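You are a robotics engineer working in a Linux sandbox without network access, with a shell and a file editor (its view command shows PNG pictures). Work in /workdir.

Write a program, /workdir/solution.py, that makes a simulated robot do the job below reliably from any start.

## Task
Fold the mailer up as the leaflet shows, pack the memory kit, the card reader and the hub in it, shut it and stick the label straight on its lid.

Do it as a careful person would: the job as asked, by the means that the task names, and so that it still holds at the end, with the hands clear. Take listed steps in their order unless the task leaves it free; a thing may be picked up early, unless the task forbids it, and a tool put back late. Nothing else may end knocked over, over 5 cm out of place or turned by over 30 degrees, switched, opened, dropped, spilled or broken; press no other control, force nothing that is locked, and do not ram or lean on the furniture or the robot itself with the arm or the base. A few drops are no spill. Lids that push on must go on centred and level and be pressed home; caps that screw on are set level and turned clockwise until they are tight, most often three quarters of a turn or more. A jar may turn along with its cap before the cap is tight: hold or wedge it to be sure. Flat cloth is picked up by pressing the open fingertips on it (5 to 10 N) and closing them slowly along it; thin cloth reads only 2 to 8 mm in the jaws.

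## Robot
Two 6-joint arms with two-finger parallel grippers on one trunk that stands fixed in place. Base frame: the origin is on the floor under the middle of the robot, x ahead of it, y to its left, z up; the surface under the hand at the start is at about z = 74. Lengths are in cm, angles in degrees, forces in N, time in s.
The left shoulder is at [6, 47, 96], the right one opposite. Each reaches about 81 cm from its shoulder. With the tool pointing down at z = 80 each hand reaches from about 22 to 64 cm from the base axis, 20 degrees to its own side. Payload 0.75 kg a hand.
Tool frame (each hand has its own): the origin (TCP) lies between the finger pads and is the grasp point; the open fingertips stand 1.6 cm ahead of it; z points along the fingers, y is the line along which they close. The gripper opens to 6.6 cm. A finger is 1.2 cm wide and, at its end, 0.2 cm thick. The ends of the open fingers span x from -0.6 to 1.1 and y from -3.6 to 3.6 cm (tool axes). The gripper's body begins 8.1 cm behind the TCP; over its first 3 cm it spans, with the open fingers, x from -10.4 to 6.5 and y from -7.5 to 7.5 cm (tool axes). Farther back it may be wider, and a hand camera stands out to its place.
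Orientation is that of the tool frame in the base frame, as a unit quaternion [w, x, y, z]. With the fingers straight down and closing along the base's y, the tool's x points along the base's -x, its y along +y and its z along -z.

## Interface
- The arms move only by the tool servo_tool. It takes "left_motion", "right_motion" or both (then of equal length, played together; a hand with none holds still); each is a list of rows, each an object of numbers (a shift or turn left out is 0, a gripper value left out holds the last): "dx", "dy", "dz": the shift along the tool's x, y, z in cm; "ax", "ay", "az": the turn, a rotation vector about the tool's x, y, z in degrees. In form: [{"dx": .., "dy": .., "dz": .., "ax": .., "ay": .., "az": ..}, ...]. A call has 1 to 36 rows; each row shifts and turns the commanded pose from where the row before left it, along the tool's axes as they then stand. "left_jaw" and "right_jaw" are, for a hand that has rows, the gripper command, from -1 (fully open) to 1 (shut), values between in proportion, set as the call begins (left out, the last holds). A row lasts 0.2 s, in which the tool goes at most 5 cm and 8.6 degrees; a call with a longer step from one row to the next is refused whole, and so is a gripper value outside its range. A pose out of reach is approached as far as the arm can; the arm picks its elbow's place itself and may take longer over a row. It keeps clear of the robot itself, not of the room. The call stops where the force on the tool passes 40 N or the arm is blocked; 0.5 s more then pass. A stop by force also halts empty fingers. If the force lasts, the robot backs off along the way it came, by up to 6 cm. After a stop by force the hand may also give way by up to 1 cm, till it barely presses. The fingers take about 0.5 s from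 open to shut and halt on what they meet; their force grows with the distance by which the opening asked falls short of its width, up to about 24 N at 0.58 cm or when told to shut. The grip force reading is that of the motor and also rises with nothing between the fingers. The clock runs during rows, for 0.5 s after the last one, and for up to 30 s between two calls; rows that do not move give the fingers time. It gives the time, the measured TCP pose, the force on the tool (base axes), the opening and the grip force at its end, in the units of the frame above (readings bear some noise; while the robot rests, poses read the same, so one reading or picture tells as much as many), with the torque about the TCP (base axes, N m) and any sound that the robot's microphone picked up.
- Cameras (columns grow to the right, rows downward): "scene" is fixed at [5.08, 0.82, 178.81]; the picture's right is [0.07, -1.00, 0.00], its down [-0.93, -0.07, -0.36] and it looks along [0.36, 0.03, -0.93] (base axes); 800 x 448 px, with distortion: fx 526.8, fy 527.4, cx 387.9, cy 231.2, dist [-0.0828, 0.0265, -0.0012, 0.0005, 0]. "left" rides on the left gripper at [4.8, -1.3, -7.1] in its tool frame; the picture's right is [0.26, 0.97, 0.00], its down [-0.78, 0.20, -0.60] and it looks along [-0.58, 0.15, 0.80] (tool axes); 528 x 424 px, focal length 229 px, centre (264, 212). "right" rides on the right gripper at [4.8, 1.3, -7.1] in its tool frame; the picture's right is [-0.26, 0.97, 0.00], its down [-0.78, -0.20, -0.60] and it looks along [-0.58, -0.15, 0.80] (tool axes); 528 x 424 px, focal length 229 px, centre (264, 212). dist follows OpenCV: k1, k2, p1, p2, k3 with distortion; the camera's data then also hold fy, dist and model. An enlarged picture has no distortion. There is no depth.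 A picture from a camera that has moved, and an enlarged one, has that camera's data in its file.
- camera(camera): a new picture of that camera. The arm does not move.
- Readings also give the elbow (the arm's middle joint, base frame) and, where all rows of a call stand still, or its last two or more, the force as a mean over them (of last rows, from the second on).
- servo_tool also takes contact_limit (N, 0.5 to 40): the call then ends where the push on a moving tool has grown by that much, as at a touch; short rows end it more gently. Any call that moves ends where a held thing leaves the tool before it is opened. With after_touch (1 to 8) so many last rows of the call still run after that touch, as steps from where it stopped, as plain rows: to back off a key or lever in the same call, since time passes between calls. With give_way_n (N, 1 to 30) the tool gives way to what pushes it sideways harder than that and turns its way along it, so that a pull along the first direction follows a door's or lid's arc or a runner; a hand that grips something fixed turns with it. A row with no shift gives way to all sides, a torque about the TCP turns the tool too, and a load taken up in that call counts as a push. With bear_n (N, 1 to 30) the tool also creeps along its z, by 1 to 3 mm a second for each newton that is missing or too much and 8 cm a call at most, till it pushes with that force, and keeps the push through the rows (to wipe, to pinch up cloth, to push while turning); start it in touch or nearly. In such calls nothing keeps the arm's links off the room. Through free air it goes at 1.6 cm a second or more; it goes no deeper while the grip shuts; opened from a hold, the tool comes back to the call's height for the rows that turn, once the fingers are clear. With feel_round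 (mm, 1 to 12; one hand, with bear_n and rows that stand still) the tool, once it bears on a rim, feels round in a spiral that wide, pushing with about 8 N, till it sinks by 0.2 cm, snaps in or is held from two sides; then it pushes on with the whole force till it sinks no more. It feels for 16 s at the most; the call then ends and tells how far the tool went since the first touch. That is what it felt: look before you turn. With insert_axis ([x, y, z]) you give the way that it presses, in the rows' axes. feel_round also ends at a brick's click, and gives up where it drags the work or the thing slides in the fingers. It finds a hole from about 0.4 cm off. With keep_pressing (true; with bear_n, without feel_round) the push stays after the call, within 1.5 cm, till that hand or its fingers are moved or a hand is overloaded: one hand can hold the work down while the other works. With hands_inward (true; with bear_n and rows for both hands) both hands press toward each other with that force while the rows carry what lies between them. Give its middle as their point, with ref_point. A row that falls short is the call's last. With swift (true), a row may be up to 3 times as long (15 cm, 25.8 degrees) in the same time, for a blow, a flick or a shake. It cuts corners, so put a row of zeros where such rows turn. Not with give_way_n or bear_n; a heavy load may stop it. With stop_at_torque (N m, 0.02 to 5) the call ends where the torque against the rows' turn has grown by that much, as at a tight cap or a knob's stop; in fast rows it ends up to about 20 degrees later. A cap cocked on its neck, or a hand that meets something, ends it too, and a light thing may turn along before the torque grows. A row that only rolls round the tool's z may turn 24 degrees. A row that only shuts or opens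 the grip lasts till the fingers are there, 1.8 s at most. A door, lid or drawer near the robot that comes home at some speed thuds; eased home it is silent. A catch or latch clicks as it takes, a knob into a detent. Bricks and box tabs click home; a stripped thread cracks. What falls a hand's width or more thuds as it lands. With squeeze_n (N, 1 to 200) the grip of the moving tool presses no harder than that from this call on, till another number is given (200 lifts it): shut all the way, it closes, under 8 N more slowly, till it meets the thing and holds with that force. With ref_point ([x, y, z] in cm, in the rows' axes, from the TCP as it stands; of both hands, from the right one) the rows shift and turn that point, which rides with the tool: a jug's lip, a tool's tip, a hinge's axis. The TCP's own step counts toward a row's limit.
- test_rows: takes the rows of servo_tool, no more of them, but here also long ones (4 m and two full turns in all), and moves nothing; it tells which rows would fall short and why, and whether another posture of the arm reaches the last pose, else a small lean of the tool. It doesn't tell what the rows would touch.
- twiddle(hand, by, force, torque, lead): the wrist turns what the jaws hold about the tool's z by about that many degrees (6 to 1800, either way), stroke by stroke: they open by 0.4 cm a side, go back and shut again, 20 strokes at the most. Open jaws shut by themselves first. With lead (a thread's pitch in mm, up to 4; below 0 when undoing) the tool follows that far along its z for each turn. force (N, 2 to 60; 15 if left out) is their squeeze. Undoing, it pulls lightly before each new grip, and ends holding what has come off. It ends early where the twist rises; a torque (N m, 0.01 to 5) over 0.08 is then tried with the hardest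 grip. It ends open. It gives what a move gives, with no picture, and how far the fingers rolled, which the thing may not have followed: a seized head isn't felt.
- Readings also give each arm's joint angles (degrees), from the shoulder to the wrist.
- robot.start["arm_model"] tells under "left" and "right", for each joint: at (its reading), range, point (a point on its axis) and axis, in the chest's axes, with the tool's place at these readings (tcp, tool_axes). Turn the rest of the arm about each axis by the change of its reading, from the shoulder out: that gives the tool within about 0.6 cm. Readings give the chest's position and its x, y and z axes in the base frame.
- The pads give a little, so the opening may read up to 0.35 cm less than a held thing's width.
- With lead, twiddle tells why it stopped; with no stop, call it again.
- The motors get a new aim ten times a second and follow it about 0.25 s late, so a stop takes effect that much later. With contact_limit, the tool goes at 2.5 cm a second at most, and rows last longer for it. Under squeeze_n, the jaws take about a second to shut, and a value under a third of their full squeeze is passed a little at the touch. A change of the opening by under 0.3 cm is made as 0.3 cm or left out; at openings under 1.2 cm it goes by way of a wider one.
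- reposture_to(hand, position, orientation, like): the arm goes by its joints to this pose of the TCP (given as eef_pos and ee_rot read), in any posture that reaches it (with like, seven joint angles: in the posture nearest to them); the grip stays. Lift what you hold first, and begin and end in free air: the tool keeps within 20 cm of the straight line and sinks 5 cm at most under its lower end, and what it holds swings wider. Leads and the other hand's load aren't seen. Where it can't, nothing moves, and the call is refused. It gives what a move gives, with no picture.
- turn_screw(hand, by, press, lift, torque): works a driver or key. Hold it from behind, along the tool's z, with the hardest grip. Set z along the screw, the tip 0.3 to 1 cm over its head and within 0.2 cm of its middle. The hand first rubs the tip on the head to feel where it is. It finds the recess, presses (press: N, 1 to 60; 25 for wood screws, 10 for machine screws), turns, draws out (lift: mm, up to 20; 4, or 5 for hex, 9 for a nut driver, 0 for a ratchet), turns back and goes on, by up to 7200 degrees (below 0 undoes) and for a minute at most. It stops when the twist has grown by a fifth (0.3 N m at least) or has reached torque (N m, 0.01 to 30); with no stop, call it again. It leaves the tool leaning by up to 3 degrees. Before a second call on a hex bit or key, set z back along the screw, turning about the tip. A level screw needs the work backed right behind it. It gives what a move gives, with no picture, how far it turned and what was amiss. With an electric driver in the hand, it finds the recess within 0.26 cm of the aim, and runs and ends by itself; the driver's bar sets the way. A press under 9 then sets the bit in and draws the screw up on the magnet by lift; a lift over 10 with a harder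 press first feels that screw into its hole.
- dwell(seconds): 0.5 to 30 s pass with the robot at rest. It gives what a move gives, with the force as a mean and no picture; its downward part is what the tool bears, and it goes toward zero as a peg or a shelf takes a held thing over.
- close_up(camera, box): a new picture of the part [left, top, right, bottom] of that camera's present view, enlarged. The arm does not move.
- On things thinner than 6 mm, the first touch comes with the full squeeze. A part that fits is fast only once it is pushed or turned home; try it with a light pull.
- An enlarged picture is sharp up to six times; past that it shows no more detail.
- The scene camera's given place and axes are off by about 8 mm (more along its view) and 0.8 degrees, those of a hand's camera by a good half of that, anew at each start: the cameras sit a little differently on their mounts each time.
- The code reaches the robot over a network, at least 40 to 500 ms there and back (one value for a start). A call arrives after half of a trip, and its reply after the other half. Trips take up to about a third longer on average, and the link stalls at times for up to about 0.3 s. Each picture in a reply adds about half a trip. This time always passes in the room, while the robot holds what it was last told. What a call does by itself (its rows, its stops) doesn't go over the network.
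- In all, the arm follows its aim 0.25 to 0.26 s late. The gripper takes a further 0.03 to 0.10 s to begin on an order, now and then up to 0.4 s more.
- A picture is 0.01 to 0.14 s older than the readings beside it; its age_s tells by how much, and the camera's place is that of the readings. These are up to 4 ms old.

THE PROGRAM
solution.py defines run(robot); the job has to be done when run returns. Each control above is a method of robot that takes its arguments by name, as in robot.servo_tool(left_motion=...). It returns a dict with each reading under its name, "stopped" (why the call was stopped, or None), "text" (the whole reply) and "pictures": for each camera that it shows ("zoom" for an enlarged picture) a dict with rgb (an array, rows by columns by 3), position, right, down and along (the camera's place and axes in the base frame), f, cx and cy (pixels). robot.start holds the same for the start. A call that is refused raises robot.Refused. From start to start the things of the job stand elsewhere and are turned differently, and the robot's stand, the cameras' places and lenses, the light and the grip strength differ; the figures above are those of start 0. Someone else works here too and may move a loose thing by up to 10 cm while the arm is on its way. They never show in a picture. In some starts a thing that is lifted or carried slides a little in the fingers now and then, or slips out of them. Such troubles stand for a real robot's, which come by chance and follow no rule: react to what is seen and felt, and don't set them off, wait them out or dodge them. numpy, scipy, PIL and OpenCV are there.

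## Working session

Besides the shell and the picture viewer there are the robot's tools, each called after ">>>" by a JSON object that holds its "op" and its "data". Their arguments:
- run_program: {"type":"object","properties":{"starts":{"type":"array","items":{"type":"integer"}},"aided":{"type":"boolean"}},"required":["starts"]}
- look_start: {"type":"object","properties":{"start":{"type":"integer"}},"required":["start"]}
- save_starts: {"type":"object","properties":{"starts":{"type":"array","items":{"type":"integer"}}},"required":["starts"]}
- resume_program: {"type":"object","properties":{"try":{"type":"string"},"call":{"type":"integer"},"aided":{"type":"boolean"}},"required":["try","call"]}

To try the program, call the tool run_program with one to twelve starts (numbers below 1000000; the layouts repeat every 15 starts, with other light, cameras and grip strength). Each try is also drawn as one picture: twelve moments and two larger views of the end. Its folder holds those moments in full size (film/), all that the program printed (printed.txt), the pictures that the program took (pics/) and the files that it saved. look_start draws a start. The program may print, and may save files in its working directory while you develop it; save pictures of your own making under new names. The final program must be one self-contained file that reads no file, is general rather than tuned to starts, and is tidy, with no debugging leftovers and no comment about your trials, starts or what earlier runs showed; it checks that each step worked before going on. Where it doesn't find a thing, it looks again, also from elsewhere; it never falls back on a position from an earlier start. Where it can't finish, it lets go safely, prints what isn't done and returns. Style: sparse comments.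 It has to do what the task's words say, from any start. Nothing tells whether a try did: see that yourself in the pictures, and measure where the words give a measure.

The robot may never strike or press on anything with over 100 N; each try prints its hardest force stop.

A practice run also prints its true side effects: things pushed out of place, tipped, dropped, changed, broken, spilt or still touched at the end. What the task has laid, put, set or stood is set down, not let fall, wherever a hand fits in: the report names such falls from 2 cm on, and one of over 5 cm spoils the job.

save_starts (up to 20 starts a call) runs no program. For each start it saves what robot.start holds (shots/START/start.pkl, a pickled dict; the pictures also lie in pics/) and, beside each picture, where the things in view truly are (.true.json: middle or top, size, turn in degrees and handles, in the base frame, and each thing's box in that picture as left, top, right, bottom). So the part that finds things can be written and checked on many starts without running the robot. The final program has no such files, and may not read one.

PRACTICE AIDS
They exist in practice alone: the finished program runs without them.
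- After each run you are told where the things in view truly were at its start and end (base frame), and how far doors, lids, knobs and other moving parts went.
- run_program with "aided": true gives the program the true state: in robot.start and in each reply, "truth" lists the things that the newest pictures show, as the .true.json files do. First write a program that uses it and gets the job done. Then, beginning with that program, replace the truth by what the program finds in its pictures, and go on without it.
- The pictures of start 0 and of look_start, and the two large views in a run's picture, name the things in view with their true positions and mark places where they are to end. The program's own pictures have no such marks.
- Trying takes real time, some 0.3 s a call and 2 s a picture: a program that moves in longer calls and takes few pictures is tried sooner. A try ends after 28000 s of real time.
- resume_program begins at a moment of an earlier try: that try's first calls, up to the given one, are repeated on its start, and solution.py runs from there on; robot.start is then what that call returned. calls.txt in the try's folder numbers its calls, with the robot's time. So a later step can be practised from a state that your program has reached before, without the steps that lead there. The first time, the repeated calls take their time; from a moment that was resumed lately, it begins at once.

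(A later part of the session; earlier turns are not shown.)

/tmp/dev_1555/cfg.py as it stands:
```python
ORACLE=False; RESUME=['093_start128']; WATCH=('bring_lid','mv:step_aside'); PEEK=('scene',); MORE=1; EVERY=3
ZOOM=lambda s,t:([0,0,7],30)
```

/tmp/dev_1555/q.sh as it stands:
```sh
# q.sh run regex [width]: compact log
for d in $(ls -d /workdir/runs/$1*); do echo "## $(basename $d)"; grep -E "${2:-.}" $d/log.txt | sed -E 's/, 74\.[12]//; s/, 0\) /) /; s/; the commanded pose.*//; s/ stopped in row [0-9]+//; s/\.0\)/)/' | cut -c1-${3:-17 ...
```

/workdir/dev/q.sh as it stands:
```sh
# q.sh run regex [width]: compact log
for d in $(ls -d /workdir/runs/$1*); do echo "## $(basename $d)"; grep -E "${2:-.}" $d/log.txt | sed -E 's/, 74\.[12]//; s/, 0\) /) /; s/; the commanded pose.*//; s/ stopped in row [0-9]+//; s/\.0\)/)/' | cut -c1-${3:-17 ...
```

```bash
cd /workdir/dev; ls; wc -l *.py; cat mk.sh cfg.py; sh q.sh 106_start153 . 200
```

```text
bak
base.py
c1.py
c2.py
c3.py
c4.py
c5.py
cfg.py
data.py
dbg.py
dry.py
e1.py
e10.py
e11.py
e12.py
e13.py
e14.py
e15.py
e16.py
e17.py
e18.py
e19.py
e2.py
e20.py
e21.py
e22.py
e23.py
e3.py
e4.py
e5.py
e6.py
e7.py
e8.py
e9.py
ex.py
ex_066.py
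fold.py
job.py
job_042.py
job_066.py
kin.py
l.sh
last.sh
lay.py
lay2.py
lf.sh
load.py
ls.sh
main.py
match.py
mk.sh
model.py
model_066.py
mont.py
mot.py
mot_066.py
off.py
place.py
plan.py
q.sh
rect.py
s.sh
steps.py
tplan.py
tslab.py
tv.sh
tvis.py
v1.py
v2.py
v3.py
v4.py
v5.py
v6.py
v7.py
v8.py
vis.py
vis_066.py
w.sh
    11 base.py
     9 c1.py
     8 c2.py
    14 c3.py
    15 c4.py
    10 c5.py
     1 cfg.py
    36 data.py
    12 dbg.py
    47 dry.py
    31 e1.py
    18 e10.py
    11 e11.py
     3 e12.py
     7 e13.py
     8 e14.py
     8 e15.py
     9 e16.py
     7 e17.py
     7 e18.py
     3 e19.py
    19 e2.py
     3 e20.py
     9 e21.py
     5 e22.py
    13 e23.py
    13 e3.py
    14 e4.py
    18 e5.py
    24 e6.py
     2 e7.py
    26 e8.py
    26 e9.py
   128 ex.py
    61 ex_066.py
   268 fold.py
   228 job.py
   176 job_042.py
   237 job_066.py
    37 kin.py
    24 lay.py
     8 lay2.py
     3 load.py
     7 main.py
    29 match.py
    43 model.py
    49 model_066.py
    13 mont.py
   110 mot.py
   112 mot_066.py
    14 off.py
    46 place.py
    24 plan.py
    10 rect.py
    25 steps.py
    16 tplan.py
    14 tslab.py
    15 tvis.py
     8 v1.py
    17 v2.py
     7 v3.py
     7 v4.py
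    25 v5.py
     7 v6.py
    19 v7.py
    10 v8.py
   208 vis.py
   130 vis_066.py
  2582 total
cd /workdir/dev; cat base.py kin.py model.py vis.py match.py mot.py fold.py place.py job.py steps.py ex.py $@ > ../solution.py
ORACLE=False
## 106_start153
calibrate True x=35.5 y=11.3 yaw=-87.2 (35.4, 11.3, -87) [-0.44 -0.22  0.28  0.86  0.3   0.62]
   fit locate memory kit x=45.3 y=41.8 yaw=-98.2 z=74.4 176 0.72 true (45.4, 42.0, 75.2, 82.0, 0)
   fit locate card reader x=52.9 y=40.8 yaw=-98.3 z=74.4 149 0.71 true (52.9, 40.9, 75.2, 82.0, 0)
   fit locate hub x=60.5 y=40.1 yaw=-97.3 z=74.4 104 0.51 true (60.5, 39.9, 75.2, 82.0, 0)
   fit locate label x=32.9 y=-32.2 yaw=-94.7 z=81.5 115 0.96 true (32.9, -32.3, 81.5, -95.0, 0)
   fit survey order tray x=53.0 y=41.0 yaw=-97.6 z=74.0 473 0.88 true (52.9, 40.9, 74.4, 82.0, 0)
  work t79 (35.4, 11.3, -87) d(0.1 0.0 -0.2)
== 1 [0] raising the front wall call 43 t79
   move x=37.7 y=8.7 yaw=-88.6 > x=40.0 y=6.0 yaw=-90.0
  position t103 (39.0, 6.6, -89) d(0.1 0.1 0.0)
   feel left -0.05
  front_wall t137 (39.0, 6.7, -89) d(0.2 0.0 -0.1) front=6
== 2 [0] raising the front wall call 76 t137
   feel left 0.01
   bear 144 [-4.3 -0.9  3.6] [ 0.2 -0.2  0.4] [-18.  13.  19.]
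  front_wall t182 (39.3, 6.6, -90) d(0.1 0.0 0.1) front=85 earFR=-6(-10) earFL=-6
== 3 [1] raising the back wall call 98 t182
   move x=36.2 y=8.3 yaw=-92.0 > x=33.0 y=10.0 yaw=-94.0
   grip carry 0.24 [-0.2  0.2 -0.2]
  position t211 (32.6, 9.8, -94) d(0.1 0.0 -0.1) front=(85)
   feel left 0.08
  back_wall t249 (32.5, 9.8, -94) d(0.2 0.0 0.2) back=-0 lid=(20)
== 4 [1] raising the back wall call 139 t249
   grip raise_lid 0.20 [-0.1 -0.1 -0.1]
   bear 163 [-8.  -2.8  6.6] [ 0.3 -0.8 -0.1] [-8.  7. 32.]
  back_wall t322 (32.8, 9.9, -93) d(0.1 -0.0 -0.1) back=(92) lid=(-37) earBR=(-42) earBL=-42
== 5 [2] folding the left front ear in call 182 t322
   move x=35.0 y=5.9 yaw=-91.6 > x=37.0 y=2.0 yaw=-90.0
   grip carry 0.24 [-0.2  0.1 -0.1]
  position t354 (36.6, 1.9, -90) d(0.2 0.0 0.2) front=(84)
  fold_ear t397 (36.6, 1.9, -90) d(0.2 -0.0 0.1) front=69 back=87 lid=-36 earBR=-42 earFL=94(89)
== 6 [3] folding the left back ear in call 215 t397
  fold_ear t433 (36.6, 1.8, -90) d(0.2 0.1 0.2) back=81 earBL=89(78)
== 7 [4] folding the right front ear in call 228 t433
  fold_ear t480 (36.7, 2.0, -91) d(0.1 -0.1 0.7) front=68 earFR=96(88) earBL=89(78)
== 8 [5] folding the right back ear in call 247 t480
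  fold_ear t517 (36.7, 1.9, -91) d(0.1 0.1 0.7) back=70 earBR=89 earBL=89(78)
== 9 [6] squaring the walls call 260 t517
   grip square_walls 0.41 [-0.2 -0.   0.1]
   grip square_walls 0.48 [-0.1 -0.2 -0.2]
  square_walls t580 (36.7, 1.9, -91) d(0.2 0.0 0.3) front=85 back=92 earFR=93(89) earBL=89(79)
== 10 [7] locking the left side wall call 291 t580
   move x=32.0 y=10.0 yaw=-90.3 > x=32.0 y=10.0 yaw=-90.0
   grip carry 0.24 [-0.1  0.1 -0. ]
  position t612 (31.6, 10.0, -90) d(0.2 0.0 -0.3) front=(85) earBL=89(79)
   feel left -0.16
  side_wall t657 (31.6, 10.0, -91) d(0.1 0.0 0.8) innerL=21 earBL=89(79)
== 11 [6] squaring the walls call 332 t657
   grip square_walls 0.41 [-0.2 -0.1  0. ]
   grip square_walls 0.44 [-0.3 -0.1 -0. ]
  square_walls t717 (31.5, 9.9, -90) d(0.2 0.1 -0.2) front=85 back=92 earBL=89(79)
== 12 [7] locking the left side wall call 363 t717
  side_wall t762 (31.5, 10.0, -90) d(0.1 -0.0 -0.2) outerL=(33) topL=1(-3) innerL=22(25) earBL=89(79)
== 13 [7] locking the left side wall call 384 t762
   grip roll_side 1.73 [0.6 0.1 0.9]
  !! 406 roll_side heard: click, click
  roll_side t844 (31.4, 9.7, -90) d(0.1 0.0 0.5) front=(88) back=(92) earFR=82(89) outerL=90 topL=82(85) innerL=98(92) earFL=90 earBL=90
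== 14 [8] locking the right side wall call 426 t844
   feel right -0.04
  side_wall t902 (31.4, 9.7, -90) d(0.3 0.1 0.6) front=88 innerR=(19) earFR=96(89) innerL=98(82)
== 15 [8] locking the right side wall call 453 t902
  side_wall t929 (31.4, 9.7, -90) d(0.3 0.1 0.5) outerR=(34) topR=1(-3) innerR=20(25) innerL=98(80)
== 16 [8] locking the right side wall call 467 t929
   seat left other width 6.56 lag [ 0.04 -0.14  0.13]
  !! 485 roll_side (right hand): the held thing left the tool
   grip roll_side 0.88 [-0.4 -0.1  0.5]
   seat right other width 4.96 lag [ 0.49 -0.47 -0.39]
  !! 500 seat (right hand): the force on the tool passed its limit at 40 N 
  roll_side t1036 (35.5, 0.3, -87) d(0.2 -0.0 0.1) front=91 back=90 lid=-33 outerR=45 topR=41(59) innerR=68(50) earFR=90 earBR=89 topL=94(83) innerL=86(95)
== 17 [8] locking the right side wall call 517 t1036
   move x=36.0 y=10.0 yaw=-88.5 > x=36.0 y=10.0 yaw=-90.0
   grip carry 0.24 [-0.1  0.  -0.2]
  position t1062 (35.4, 10.1, -90) d(0.1 0.0 0.8) topR=41(60) innerR=68(51) topL=94(83) innerL=86(95)
   seat left other width 6.60 lag [ 0.07  0.02 -0.14]
   grip roll_side 0.88 [-0.8 -0.7 -0. ]
  !! 560 roll_side (right hand): the force on the tool passed its limit at 40 N 
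   seat right other width 5.00 lag [ 0.92 -0.98  0.16]
  roll_side t1182 (25.8, 2.4, 79.1, -74.0, 67) d(1.5 1.2 1.4) front=90(96) back=90(9) outerR=51(70) topR=42(54) innerR=70(57) earFR=89 earBR=89(15) outerL=90(75) topL=94(-6) innerL=85(96) earBL=(61)
== 18 [1] raising the back wall call 582 t1182
   move x=30.1 y=6.8 yaw=-83.3 > x=33.0 y=10.0 yaw=-94.0
  !! 586 carry left hand out of reach, approached as far as the arm can: row 3 (row 3: the arm would meet the robot's body; short by 1.0 cm and 0.0 degrees)
  !! 587 carry left hand out of reach, approached as far as the arm can: row 1 (row 1: the arm would meet the robot's body; short by 0.9 cm and 0.0 degrees)
   grip carry 0.00 [-0.1  0.   2.1]
  position t1204 (30.7, 2.2, 79.1, -89.0, 69) d(3.8 5.0 -1.6) front=91 back=90(6) outerR=51(20) topR=42(50) innerR=70(57) earBR=89(15) outerL=90(74) topL=94(24)
   move x=33.8 y=8.6 yaw=-92.3 > x=33.0 y=10.0 yaw=-94.0
  !! 598 carry (left hand): the force on the tool passed its limit at 48 N 
  !! 599 carry (left hand): the force on the tool passed its limit at 40 N 
   grip carry 0.00 [ 0.1 -0.1  0.1]
  position t1226 (33.0, 1.6, 79.4, -93.0, 78) d(6.1 -1.2 -1.4) front=91(82) back=91(5) outerR=51(66) topR=42(57) innerR=69 earBR=89(19) outerL=90(57) innerL=85(103)
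   move x=36.0 y=5.2 yaw=-94.2 > x=33.0 y=10.0 yaw=-94.0
  !! 610 carry (left hand): the force on the tool passed its limit at 41 N 
  !! 611 carry (left hand): the force on the tool passed its limit at 40 N 
   grip carry 0.00 [ 0.2 -0.1  0.2]
  position t1250 (35.3, 0.3, 79.5, -98.0, 81) d(6.4 -0.5 0.8) front=91(82) back=91(6) outerR=52(61) topR=42(66) earBR=89(18) outerL=90(57) innerL=85(103)
  !! 620 hold (left hand): the force on the tool passed its limit at 44 N 
  !! 621 hold (left hand): the force on the tool passed its limit at 40 N 
  !! 622 hold (left hand): the force on the tool passed its limit at 40 N 
   feel right 14.05
  back_wall t1390 (32.3, -6.9, 79.5, -98.0, 88) d(6.4 6.0 -4.8) front=91 back=91(83) lid=-5(41) outerR=(6) earBR=(-14) outerL=90 topL=94(26) innerL=85(106) earBL=90(58)
== 19 [5] folding the right back ear in call 648 t1390
   move x=35.8 y=4.6 yaw=-94.4 > x=33.0 y=10.0 yaw=-86.0
   grip carry 0.00 [-0.2  0.1 -0.1]
  position t1415 (32.1, -7.1, 79.5, -97.0, 88) d(7.4 9.9 -5.3) back=(97) lid=(28) outerR=52(19) topR=42(54) earBR=89(-7) topL=94(30) innerL=85(109)
   move x=36.3 y=6.4 yaw=-94.2 > x=33.0 y=10.0 yaw=-86.0
   grip carry 0.00 [-0.1  0.1 -0.2]
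  position t1436 (32.1, -7.1, 79.5, -97.0, 88) d(7.4 9.7 -5.4) outerR=52(20) topR=42(54) earFR=89(78) earBR=89(-9) topL=94(30) innerL=85(109)
  fold_ear t1477 (30.6, -10.7, 79.5, -97.0, 88) d(6.9 9.9 -5) back=91(108) lid=-5(24) innerR=(90) earFR=89(78) earBR=(88) topL=94(30) innerL=86(110) earBL=90(58)
== 20 [8] locking the right side wall call 693 t1477
   move x=36.8 y=4.6 yaw=-96.0 > x=36.0 y=10.0 yaw=-90.0
   grip carry 0.00 [-0.2  0.3 -0.1]
  position t1509 (30.6, -10.7, 79.5, -97.0, 88) d(7.5 10.1 -4.2) back=(97) outerR=52(0) innerR=69(89) earFR=89(63) earBR=(66) topL=94(30) innerL=86(110) earBL=90(58)
   move x=37.0 y=4.7 yaw=-95.6 > x=36.0 y=10.0 yaw=-90.0
   grip carry 0.00 [-0.2  0.2 -0.1]
  position t1530 (30.6, -10.7, 79.5, -97.0, 88) d(7.4 9.6 -4.2) outerR=52(0) innerR=69(88) earFR=89(63) topL=94(30) innerL=86(110) earBL=90(58)
   move x=36.0 y=10.0 yaw=-95.6 > x=36.0 y=10.0 yaw=-90.0
   grip carry 0.00 [-0.3  0.2 -0.1]
  position t1551 (30.6, -10.7, 79.5, -97.0, 88) d(7.4 9.7 -4) outerR=52(0) innerR=69(87) earFR=89(63) topL=94(33) innerL=86(110) earBL=90(58)
  side_wall t1590 (30.9, -11.0, 79.5, -97.0, 90) d(6.3 7.9 -7.4) back=91(101) lid=-2(33) outerR=(26) topR=(21) innerR=(97) earFR=89(63) topL=94(33) innerL=86(110) earBL=90(58)
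== 21 [8] locking the right side wall call 752 t1590
   move x=36.6 y=3.5 yaw=-97.2 > x=36.0 y=10.0 yaw=-90.0
   grip carry 0.00 [-0.2  0.1 -0.2]
  position t1623 (30.7, -11.0, 79.5, -97.0, 88) d(6.8 10.5 0.5) lid=(17) outerR=52(22) innerR=69(96) earFR=89(63) topL=94(33) innerL=86(110) earBL=90(58)
   move x=36.7 y=4.7 yaw=-93.3 > x=36.0 y=10.0 yaw=-90.0
   grip carry 0.00 [-0.2  0.  -0.2]
  position t1644 (30.7, -11.0, 79.5, -97.0, 88) d(7.7 11.0 -4.2) lid=(2) outerR=52(24) innerR=69(95) earFR=89(62) topL=94(33) innerL=86(110) earBL=90(58)
   move x=37.2 y=5.0 yaw=-95.6 > x=36.0 y=10.0 yaw=-90.0
   grip carry 0.00 [-0.1  0.  -0.2]
  position t1665 (30.7, -11.0, 79.5, -97.0, 88) d(7.6 10.7 -3.9) outerR=52(25) innerR=69(96) earFR=89(62) topL=94(33) innerL=86(110) earBL=90(58)
   seat left other width 6.60 lag [ 0.11 -0.11 -0.06]
   grip roll_side 0.00 [ 0.  -0.2 -0.4]
   seat right other width 5.00 lag [-0.54 -0.55 -2.38]
  roll_side t1760 (30.7, -11.0, 79.5, -97.0, 88) d(5.9 -0.5 0.2) front=91(88) back=(106) lid=(98) flap=(104) outerR=52(79) topR=(70) innerR=69(81) earFR=89(62) earBR=(90) topL=94(-4) innerL=86(104) ea
== 22 [8] locking the right side wall call 846 t1760
   move x=36.3 y=-0.7 yaw=-93.4 > x=36.0 y=10.0 yaw=-90.0
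   grip carry 0.00 [ 0.   0.1 -0.2]
  position t1785 (30.7, -11.0, 79.5, -97.0, 88) d(7.5 9.8 -5.6) outerR=52(75) innerR=69(81) earFR=89(62) topL=94(-3) innerL=86(104) earBL=90(58)
   move x=37.1 y=4.4 yaw=-96.3 > x=36.0 y=10.0 yaw=-90.0
   grip carry 0.00 [-0.1  0.1 -0.2]
  position t1805 (30.7, -11.0, 79.5, -97.0, 88) d(7.4 9.5 -4.3) outerR=52(75) innerR=69(82) earFR=89(62) topL=94(0) innerL=86(104) earBL=90(58)
   move x=37.1 y=4.2 yaw=-95.6 > x=36.0 y=10.0 yaw=-90.0
   grip carry 0.00 [-0.1 -0.  -0.2]
  position t1826 (30.7, -11.0, 79.5, -97.0, 88) d(7.4 9.5 -4.3) outerR=52(75) innerR=69(82) earFR=89(62) topL=94(0) innerL=86(104) earBL=90(58)
   seat left other width 6.60 lag [-0.03 -0.06  0.04]
   grip roll_side 0.00 [ 0.  -0.1 -0.3]
   seat right other width 5.00 lag [-0.6  -0.66 -2.41]
  roll_side t1918 (30.7, -11.0, 79.5, -97.0, 88) d(5.7 -0.7 -0.1) front=91 back=(106) outerR=52(76) topR=(89) innerR=69 earFR=89(59) earBR=(90) topL=94(0) innerL=86(100) earBL=90(60) wingL=1(104)
== 23 [8] locking the right side wall call 937 t1918
   move x=36.2 y=-0.8 yaw=-93.5 > x=36.0 y=10.0 yaw=-90.0
   grip carry 0.00 [ 0.   0.1 -0.2]
  position t1943 (30.7, -11.0, 79.5, -97.0, 88) d(7.6 10.2 -5.5) outerR=52(74) earFR=89(59) topL=94(0) innerL=86(100) earBL=90(60)
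   move x=37.2 y=4.6 yaw=-96.3 > x=36.0 y=10.0 yaw=-90.0
   grip carry 0.00 [-0.3  0.1 -0.2]
  position t1964 (30.7, -11.0, 79.5, -97.0, 88) d(7.6 10.2 -5.4) outerR=52(74) earFR=89(59) topL=94(0) innerL=86(100) earBL=90(60)
   move x=37.1 y=4.6 yaw=-96.2 > x=36.0 y=10.0 yaw=-90.0
   grip carry 0.00 [-0.2 -0.1 -0.3]
  position t1984 (30.7, -11.0, 79.5, -97.0, 88) d(7.5 10.2 -5.3) outerR=52(73) earFR=89(59) topL=94(0) innerL=86(100) earBL=90(60)
   seat left other width 6.60 lag [-0.04 -0.18  0.01]
   grip roll_side 0.00 [-0.  -0.2 -0.3]
   seat right other width 5.00 lag [-0.54 -0.72 -2.49]
  roll_side t2076 (30.7, -11.0, 79.5, -97.0, 88) d(5.8 -0.6 0.9) front=91 back=(100) outerR=52(47) topR=(88) innerR=69(91) earFR=89(59) earBR=(90) outerL=90(98) topL=94(0) innerL=86(97) earBL=90(61) w
== 24 [8] locking the right side wall call 1028 t2076
   move x=36.2 y=-0.8 yaw=-93.0 > x=36.0 y=10.0 yaw=-90.0
   grip carry 0.00 [ 0.1 -0.1 -0.2]
  position t2103 (30.7, -11.0, 79.5, -97.0, 88) d(7.6 10.3 -4.5) outerR=52(0) innerR=69(91) earFR=89(56) outerL=90(99) topL=94(0) innerL=86(97) earBL=90(61)
   move x=37.1 y=4.7 yaw=-95.7 > x=36.0 y=10.0 yaw=-90.0
   grip carry 0.00 [-0.2  0.  -0.3]
  position t2124 (30.7, -11.0, 79.5, -97.0, 88) d(7.6 10.1 -4.6) outerR=52(0) innerR=69(91) earFR=89(56) outerL=90(98) topL=94(0) innerL=86(96) earBL=90(61)
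   move x=37.1 y=4.6 yaw=-95.8 > x=36.0 y=10.0 yaw=-90.0
   grip carry 0.00 [-0.2  0.2 -0.2]
  position t2145 (30.7, -11.0, 79.5, -97.0, 88) d(7.4 9.4 -3.5) outerR=52(0) innerR=69(91) earFR=89(56) topL=94(0) innerL=86(96) earBL=90(61)
  side_wall t2183 (31.0, -11.3, 79.5, -97.0, 90) d(6.6 8.3 -7.4) lid=-2(84) flap=1(105) outerR=(10) topR=(36) innerR=(97) topL=94(0) innerL=86(96) earBL=90(61) wingL=1(104)
STUCK locking the right side wall did not work
```

```bash
cd /workdir/dev; cat base.py kin.py model.py match.py mot.py
```

```text
import numpy as np, cv2, pickle, copy, re
from functools import lru_cache, partial
from types import SimpleNamespace
from scipy.spatial.transform import Rotation as Rot
from scipy.optimize import least_squares
np.set_printoptions(precision=2, suppress=True, linewidth=160)
def qR(q): return Rot.from_quat([q[1],q[2],q[3],q[0]]).as_matrix()
def rv(R): return np.degrees(Rot.from_matrix(R).as_rotvec())
def Rv(v): return Rot.from_rotvec(np.radians(np.asarray(v,float))).as_matrix()
def Rz(a): return Rv([0,0,a])
DOWN=np.diag([-1.,1,-1])
class Chain:
    """Forward and inverse kinematics of one arm, joint angles in degrees."""
    def __init__(s, model, chest):
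        keep=[0,1,3,4,5,6]
        s.at=np.array(model['at'])[keep]; s.range=np.array(model['range'])[keep]
        s.point=np.array(model['point'])[keep]+chest
        s.axis=np.array(model['axis'])[keep]; s.axis/=np.linalg.norm(s.axis,axis=1)[:,None]
        s.tcp=np.array(model['tcp'])+chest
        u,_,vt=np.linalg.svd(np.array(model['tool_axes']).T); s.R=u@vt
    def frames(s,q):
        R=np.eye(3); t=np.zeros(3); pts=[]; axs=[]
        for a,p,d in zip(s.axis,s.point,np.radians(q-s.at)):
            pts.append(R@p+t); axs.append(R@a)
            S=cv2.Rodrigues(a*d)[0]; t=t+R@(p-S@p); R=R@S
        return R@s.tcp+t,R@s.R,np.array(pts),np.array(axs)
    def fk(s,q): return s.frames(q)[:2]
    def spare(s,tcp,along):
        """How far, in cm, tool points with the directions of their fingers are from full reach and from a straight wrist."""
        _,_,P,_=s.frames(np.array([0,s.range[1,1]-2,90,0,0,0])); shoulder,elbow,wrist=P[[1,2,4]]
        upper,fore=np.linalg.norm(elbow-shoulder),np.linalg.norm(wrist-elbow)
        W=tcp-along*np.linalg.norm(s.tcp-s.point[4])-shoulder; rise=W[...,2]-(elbow-shoulder)[2]
        bent=np.hypot(*(elbow-shoulder)[:2])+np.sqrt(np.maximum(fore**2-rise**2,0))
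        far=np.where(rise<fore*(elbow-shoulder)[2]/upper,bent,99)
        out,d=np.hypot(W[...,0],W[...,1]),np.linalg.norm(W,axis=-1)
        slope=np.arctan2(W[...,2],out)-np.arccos(np.clip((fore**2+d**2-upper**2)/(2*fore*d),-1,1))
        bend=np.degrees(np.arccos(np.cos(slope)*(W*along)[...,:2].sum(-1)/out+np.sin(slope)*along[...,2]))
        return np.minimum(np.minimum(far,np.sqrt(np.maximum((upper+fore-1.5)**2-W[...,2]**2,0)))-out,(bend-6)/4)
    def ik(s,pose,q):
        q=np.array(q,float)
        for _ in range(30):
            p,R,pts,axs=s.frames(q)
            e=np.r_[pose[0]-p,rv(pose[1]@R.T)]
            if np.abs(e).max()<1e-3: break
            J=np.vstack([np.cross(axs,p-pts).T*np.pi/180,axs.T])
            d=np.linalg.solve(J.T@J+1e-5*np.eye(6),J.T@e)
            q=np.clip(q+d*min(1,20/np.abs(d).max()),s.range[:,0]+2,s.range[:,1]-2)
        return q
def _half(side):
    m=lambda P:[(side*u,v) for u,v in P]; n='R' if side>0 else 'L'; ax=(0,-side,0)
    ear=[(8.99,5.75),(13.4,5.75),(13.87,6.2),(13.87,10.15),(11.3,11.55),(8.99,11.55)]
    return {'outer'+n:('floor',(side*9.33,0),ax,m([(9.33,-5.52),(15.84,-5.52),(15.84,5.52),(9.33,5.52)])),
            'top'+n:('outer'+n,(side*15.84,0),ax,m([(15.84,-5.2),(16.5,-5.1),(16.5,5.1),(15.84,5.2)])),
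            'inner'+n:('top'+n,(side*16.5,0),ax,m([(16.5,-5.1),(22.7,-4.82),(22.7,4.82),(16.5,5.1)])),
            'earF'+n:('front',(side*8.99,0),ax,m([(u,-v) for u,v in ear])),
            'earB'+n:('back',(side*8.99,0),ax,m(ear)),
            'wing'+n:('lid',(side*8.14,0),ax,m([(8.14,12.1),(9.3,12.4),(10.4,12.9),(11.4,13.65),(12.3,14.6),(13.72,16.7),(13.72,19.75),(8.14,21.7)]))}
def _rect(u,v0,v1): return [(-u,v0),(u,v0),(u,v1),(-u,v1)]
PANELS={'floor':(None,(0,0),(1,0,0),_rect(9.33,-5.41,5.41)),
        'front':('floor',(0,-5.41),(-1,0,0),_rect(8.99,-11.8,-5.41)),
        'back':('floor',(0,5.41),(1,0,0),_rect(8.99,5.41,11.87)),
        'lid':('back',(0,11.87),(1,0,0),_rect(8.17,11.87,22.25)),
        'flap':('lid',(0,22.25),(1,0,0),[(-7.68,22.25),(7.68,22.25),(7.68,26.2),(7.1,27.6),(5.7,28.2),(-5.7,28.2),(-7.1,27.6),(-7.68,26.2)]),
        **_half(1),**_half(-1)}
HINGES=list(PANELS)[1:]
def panel_frames(ang):
    T={None:(np.eye(3),np.zeros(3))}
    for n,(par,h,ax,_) in PANELS.items():
        R,t=T[par]; S=cv2.Rodrigues(np.array(ax,float)*np.radians(ang.get(n,0)))[0]; h=np.array([*h,.15])
        T[n]=R@S,t+R@(h-S@h)
    return T
def on_panel(ang,n,u,v,w=.15):
    R,t=panel_frames(ang)[n]; return R@[u,v,w]+t
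def _hull(a,b,step=2.):
    n=lambda d:np.linspace(0,1,int(d/step)+2)
    out=[]
    for t in n(abs(a[4]-b[4])):
        x0,x1,y0,y1,z=np.array(a)*(1-t)+np.array(b)*t
        out+=[(x0+(x1-x0)*i,y0+(y1-y0)*j,z) for i in n(x1-x0) for j in n(y1-y0) if t in(0,1) or i in(0,1) or j in (0,1)]
    return np.array(out)
@lru_cache(None)
def _hand(h,width):
    o=width/2; cy=-1.4 if h=='left' else 1.4
    finger=_hull((-.6,.6,o,o+.2,1.6),(-2.5,2.5,o+.3,o+2.7,-4.7))
    return np.vstack([finger,finger*[1,-1,1],_hull((-2.2,2.2,-7.5,7.5,-8.1),(-3,3,-7.5,7.5,-11)),
                      _hull((4.2,6.5,cy-1.2,cy+1.2,-6.6),(3,6.5,cy-1.2,cy+1.2,-9.2)),_hull((-9,-6,-2.2,2.2,-9.5),(-10.5,-2,-2.2,2.2,-14))])
def hand_parts(h,width): return _hand(h,round(width))
def ori(az,tu=0,tv=0):
    # fingers down, hand camera toward azimuth az, top leaning to +u by tu and to +v by tv
    return Rv([-tv,0,0])@Rv([0,tu,0])@Rz(az+180)@DOWN
def cs(a): return np.cos(np.radians(a)),np.sin(np.radians(a))
RANGES=dict(front=(0,96),back=(0,96),lid=(-60,96),flap=(0,104),outer=(0,92),top=(-10,96),inner=(0,110),ear=(-72,112),wing=(0,120))
def usual_folds():
    """Groups of hinges and the angles at which they are apt to rest together."""
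    out=[dict(back=b,lid=l) for b,l in((0,0),(0,20),(4,45),(30,45),(60,0),(70,-36),(86,-38),(90,50),(90,90))]
    out+=[dict(front=f,earFL=e,earFR=e) for f,e in((0,0),(45,0),(70,0),(86,-8),(92,-35))]
    return out+[{'outer'+n:a,'top'+n:b,'inner'+n:c} for n in'LR' for a,b,c in((0,0,0),(0,0,14),(0,0,35),(33,0,18),(50,5,30),(52,30,45),(52,55,60),(70,70,80),(90,85,95))]
def match_folds(views,before,expected):
    """The mailer's place and the angles of its hinges; those that the pictures leave open stay as expected."""
    hoped={**before,**expected}; start=[v.fix.copy() for v in views]
    loose={k:(1 if k in expected else .5 if before[k] else .05)/(4 if k[:3]=='top' else 1) for k in HINGES}
    def refine(st,slack,reaches):
        for v,fix in zip(views,start): v.fix=fix.copy()
        st=MAILER.fit(views,st,dict(x=1,y=1,yaw=3,**{k:slack*loose[k] for k in HINGES}),reaches)[0]
        return {k:0. if k in HINGES and abs(a)<1 else a for k,a in st.items()}
    def surprise(k,a):
        if k in expected: return min(abs(a-hoped[k])*1.5,abs(a-before[k])*1.5+10,40)
        return min(abs(a-before[k])*(2 if before[k] else 10),150)
    def cost(st):
        frames=MAILER.frames(st); return sum(k.misfit(frames) for k in sketches)+sum(surprise(k,st[k]) for k in HINGES)
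    sketches=[Sketch(v) for v in views]
    st=min([hoped]+[refine(MAILER.search(views,g,span,turn),2,(16,10,6,4)) for g,span,turn in((hoped,2,12),(hoped,12,39))],key=cost)
    for _ in range(2):
        st=refine(st,3,(10,6,4)); sketches=[Sketch(v) for v in views]
        for change in usual_folds(): st=min(st,{**st,**change},key=cost)
        for k in HINGES:
            low,high=RANGES[k.rstrip('FBLR')]; children=[n for n in HINGES if PANELS[n][0]==k and n[:3] in('lid','top','inn','fla')]
            st=min([st]+[{**st,k:a} for a in(before[k],hoped[k],*np.linspace(low,high,17))],key=cost)
            st=min([{**st,k:st[k]+d,**{n:st[n]-d*follow for n in children}} for d in(0,-6,-3,3,6) for follow in(0,1) if low-1<st[k]+d<high+1 or not d],key=cost)
    return refine(st,4,(6,4,3))
FRICTION=np.array([.3,.58,.53,.28,.18,.36])
STIFF=np.radians([71,250,240,60,75,16])
HANDS=('left','right')
SIDE={'left':-1,'right':1}
class Stuck(Exception): pass
class Arm:
    def __init__(s,name,start):
        s.name=name; s.model=Chain(start['arm_model'][name],np.array(start['chest position'])); s.chain=s.model
        s.read(start); s.aim=s.q.copy(); s.slip=np.array([0,-1.,0,0,0,0]); s.force=np.zeros(3); s.tip=np.array([.32,0,1.6])
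        s.cmd=s.model.fk(s.command(s.aim))
        v=View(start['pictures'][name]); p,R=s.model.fk(s.q); s.eye=R.T@(v.pos0-p),R.T@v.R0; s.fix=np.zeros(15)
    def corrected(s,fix):
        c=copy.copy(s.model); c.at=c.at-fix[:6]; c.point=c.point+fix[12:]; c.tcp=c.tcp+fix[12:]; return c
    def camera(s,q,fix=None):
        fix=s.fix if fix is None else fix; p,R=s.corrected(fix).fk(q)
        return p+R@(s.eye[0]+fix[9:12]),R@Rv(fix[6:9])@s.eye[1],p
    def read(s,r):
        q=np.array(r[s.name+'_joint angles'])[[0,1,3,4,5,6]]
        s.raw=np.array(r[s.name+'_eef_pos']),qR(r[s.name+'_ee_rot'])
        s.q=.5*(q+s.model.ik(s.raw,q)); s.width=r[s.name+'_grip_width']
    def command(s,q):
        p,R,pts,axs=s.model.frames(q)
        def torque(x,f,n=6): return np.einsum('ij,ij->i',np.cross(x-pts,f),axs)/100*(np.arange(6)<n)
        sag=torque(pts[2],[0,0,-4.],2)+torque(pts[4],[0,0,-5.],4)+torque(p-12*R[:,2],[0,0,-1.])
        return q+FRICTION*s.slip+(torque(p+R@s.tip,s.force)-sag)/STIFF
    def step(s,pose,force):
        q=s.chain.ik(pose,s.aim); s.slip=np.clip(s.slip+(q-s.aim)/.12,-1,1); s.aim=q; s.force=force
        return s.model.fk(s.command(q))
    def row(s,to):
        p,R=s.cmd; s.cmd=to
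        return dict(zip(('dx','dy','dz','ax','ay','az'),map(float,(*(R.T@(to[0]-p)),*rv(R.T@to[1])))))
    def pose(s): return s.chain.fk(s.aim)
    def now(s): return s.chain.fk(s.q)
def line(a,b,n):
    d=rv(a[1].T@b[1]); return [(a[0]+(b[0]-a[0])*t,a[1]@Rv(d*t)) for t in np.arange(1,n+1)/n]
def steps(a,b,step): return np.linspace(a,b,int(np.ceil(abs(b-a)/step))+1)[1:]
class Bot:
    """Moves the fingertips through points given in the mailer's frame."""
    clicks=0; carrying=False; scene_sd=.8,.8
    def __init__(s,robot):
        s.robot=robot; s.r=robot.start; s.arm={h:Arm(h,s.r) for h in HANDS}; s.st=dict(x=36.,y=4.,yaw=-90.,**dict.fromkeys(HINGES,0.)); s.scene_fix=np.zeros(6)
        s.scene=s.r['pictures']['scene']; s.gain={k:white_balance(pic) for k,pic in s.r['pictures'].items()}; s.held={}; s.tabs=dict(left=0,right=0); s.frame()
    def frame(s,st=None):
        st=st or s.st; s.c=np.array([st['x'],st['y'],TABLE]); s.G=Rz(st['yaw'])
    def play(s,paths,forces,jaw=None,free=False,**kw):
        todo={h:[s.arm[h].step((s.c+s.G@(p-R@s.arm[h].tip),s.G@R),f) for (p,R),f in zip(v,forces[h])] for h,v in paths.items()}; tries=0
        while any(todo.values()):
            last={h:s.arm[h].cmd for h in todo}; cmds={h:[] for h in todo}
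            for to in zip(*todo.values()):
                n=max(max(np.linalg.norm(b[0]-a[0])/4.8,np.linalg.norm(rv(a[1].T@b[1]))/8.4,1) for a,b in zip(last.values(),to))
                for h,b in zip(todo,to): cmds[h]+=line(last[h],b,int(np.ceil(n))); last[h]=b
            before={h:a.cmd for h,a in s.arm.items()}
            s.r=s.robot.servo_tool(**{h+'_motion':[s.arm[h].row(c) for c in v[:36]] for h,v in cmds.items()},**{h+'_jaw':float(np.clip(1-w/3.3,-1,1)) for h,w in(jaw or {}).items()},**kw)
            stop=s.r['stopped']; s.clicks+=s.r['text'].count('click'); todo={h:v[36:] for h,v in cmds.items()}
            for a in s.arm.values(): a.read(s.r)
            if not stop: continue
            for a in s.arm.values(): a.cmd=a.raw
            tries+=1
            if s.carrying or 'left the tool' not in s.r['text'] or tries>3:
                for a in s.arm.values(): a.aim=a.q.copy(); a.force=np.zeros(3)
                return stop
            k=int(re.search(r'stopped in row (\d+)',s.r['text'] +'stopped in row 1').group(1))-1; n=len(next(iter(cmds.values())))
            todo={h:[cmds[h][i] if h in cmds else before[h] for i in[k,*range(k,n)]] for h in HANDS}
        if free:
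            for h in paths:
                a=s.arm[h]; a.cmd=a.model.fk(a.command(a.aim)+.6*(a.q-a.aim)*(np.abs(a.slip)>.99))
    def at(s,h,real=False):
        a=s.arm[h]; p,R=a.now() if real else a.pose(); return s.G.T@(p+R@a.tip-s.c),s.G.T@R
    def lag(s,h): return s.at(h,True)[0]-s.at(h)[0]
    def tip(s,**t):
        for h,y in t.items(): s.arm[h].tip=np.array([.32,y,1.6])
    def mv(s,step=3.,jaw=None,force={},free=False,turn=6.,kw={},rows=2,**to):
        to={h:v if isinstance(v,list) else [v] for h,v in to.items()}
        segs=max(map(len,to.values())); cur={h:s.at(h) for h in to}; paths={h:[] for h in to}
        for i in range(segs):
            nxt={h:v[min(i,len(v)-1)] for h,v in to.items()}
            nxt={h:(cur[h][0] if p is None else np.array(p,float),cur[h][1] if R is None else R) for h,(p,R) in nxt.items()}
            n=max(max(np.linalg.norm(nxt[h][0]-cur[h][0])/step,np.linalg.norm(rv(cur[h][1].T@nxt[h][1]))/turn,1 if segs>1 else rows) for h in to)
            for h in to: paths[h]+=line(cur[h],nxt[h],int(np.ceil(n)))
            cur=nxt
        forces={}
        for h,v in paths.items():
            f0=s.arm[h].force; f1=s.G@np.array(force[h],float) if h in force else f0
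            forces[h]=[f0+(f1-f0)*min(1,(k+1)/min(len(v),4)) for k in range(len(v))]
        return s.play(paths,forces,jaw,free,**kw)
    def path(s,A,jaw=None,**fn):
        P={h:[f(a) for a in A] for h,f in fn.items()}
        return s.play({h:[(np.array(p[0],float),p[1]) for p in v] for h,v in P.items()},{h:[s.G@np.array(p[2],float) for p in v] for h,v in P.items()},jaw)
    def press(s,**f): return s.mv(rows=4,force=f,**{h:(None,None) for h in f})
    def grip(s,**j): return s.mv(rows=3,jaw=j,**{h:(None,None) for h in j})
    def land(s,**to):
        for z in (4,1.2): s.mv(free=True,step=2 if z==4 else 1,**{h:(np.add(p,[0,0,z]),R) for h,(p,R) in to.items()})
        return s.mv(step=.4,**to)
    def feel(s,h,p,R):
        p=np.array([p[0],p[1],0.]); a=s.arm[h]; s.land(**{h:(p+[0,0,.3],R)})
        for z in(-.2,-.5,-.8):
            s.mv(step=.15,force={h:(0,0,-4)},**{h:(p+[0,0,z],R)})
            if s.lag(h)[2]>.15: break
        dz=s.at(h,True)[0][2]; a.fix[14]-=dz; a.chain=a.corrected(a.fix)
        s.mv(force={h:(0,0,-1)},**{h:(p,R)})
    def hand_view(s,h,sd=(.3,.15)):
        a=s.arm[h]; r=s.robot.camera(camera=h); v=View(r['pictures'][h],s.gain[h],sd); v.q=a.q.copy()
        v.pos0,v.R0,v.pivot=a.camera(v.q); return v
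    def scene_view(s,P=None,size=None):
        if P is None: pic=s.robot.camera(camera='scene')['pictures']['scene']
        else:
            v=View(s.scene); v.fix=s.scene_fix; x,y=v.project(np.array(P,float)); H,W=v.shape
            h=min(v.pic['f']*size/v.local(P)[2]/2,H/2); w=h*W/H; x=np.clip(x,w,W-w); y=np.clip(y,h,H-h)
            pic=s.robot.close_up(camera='scene',box=[int(x-w),int(y-h),int(x+w),int(y+h)])['pictures']['zoom']
        v=View(pic,s.gain['scene'],s.scene_sd); v.fix=s.scene_fix.copy(); return v
```

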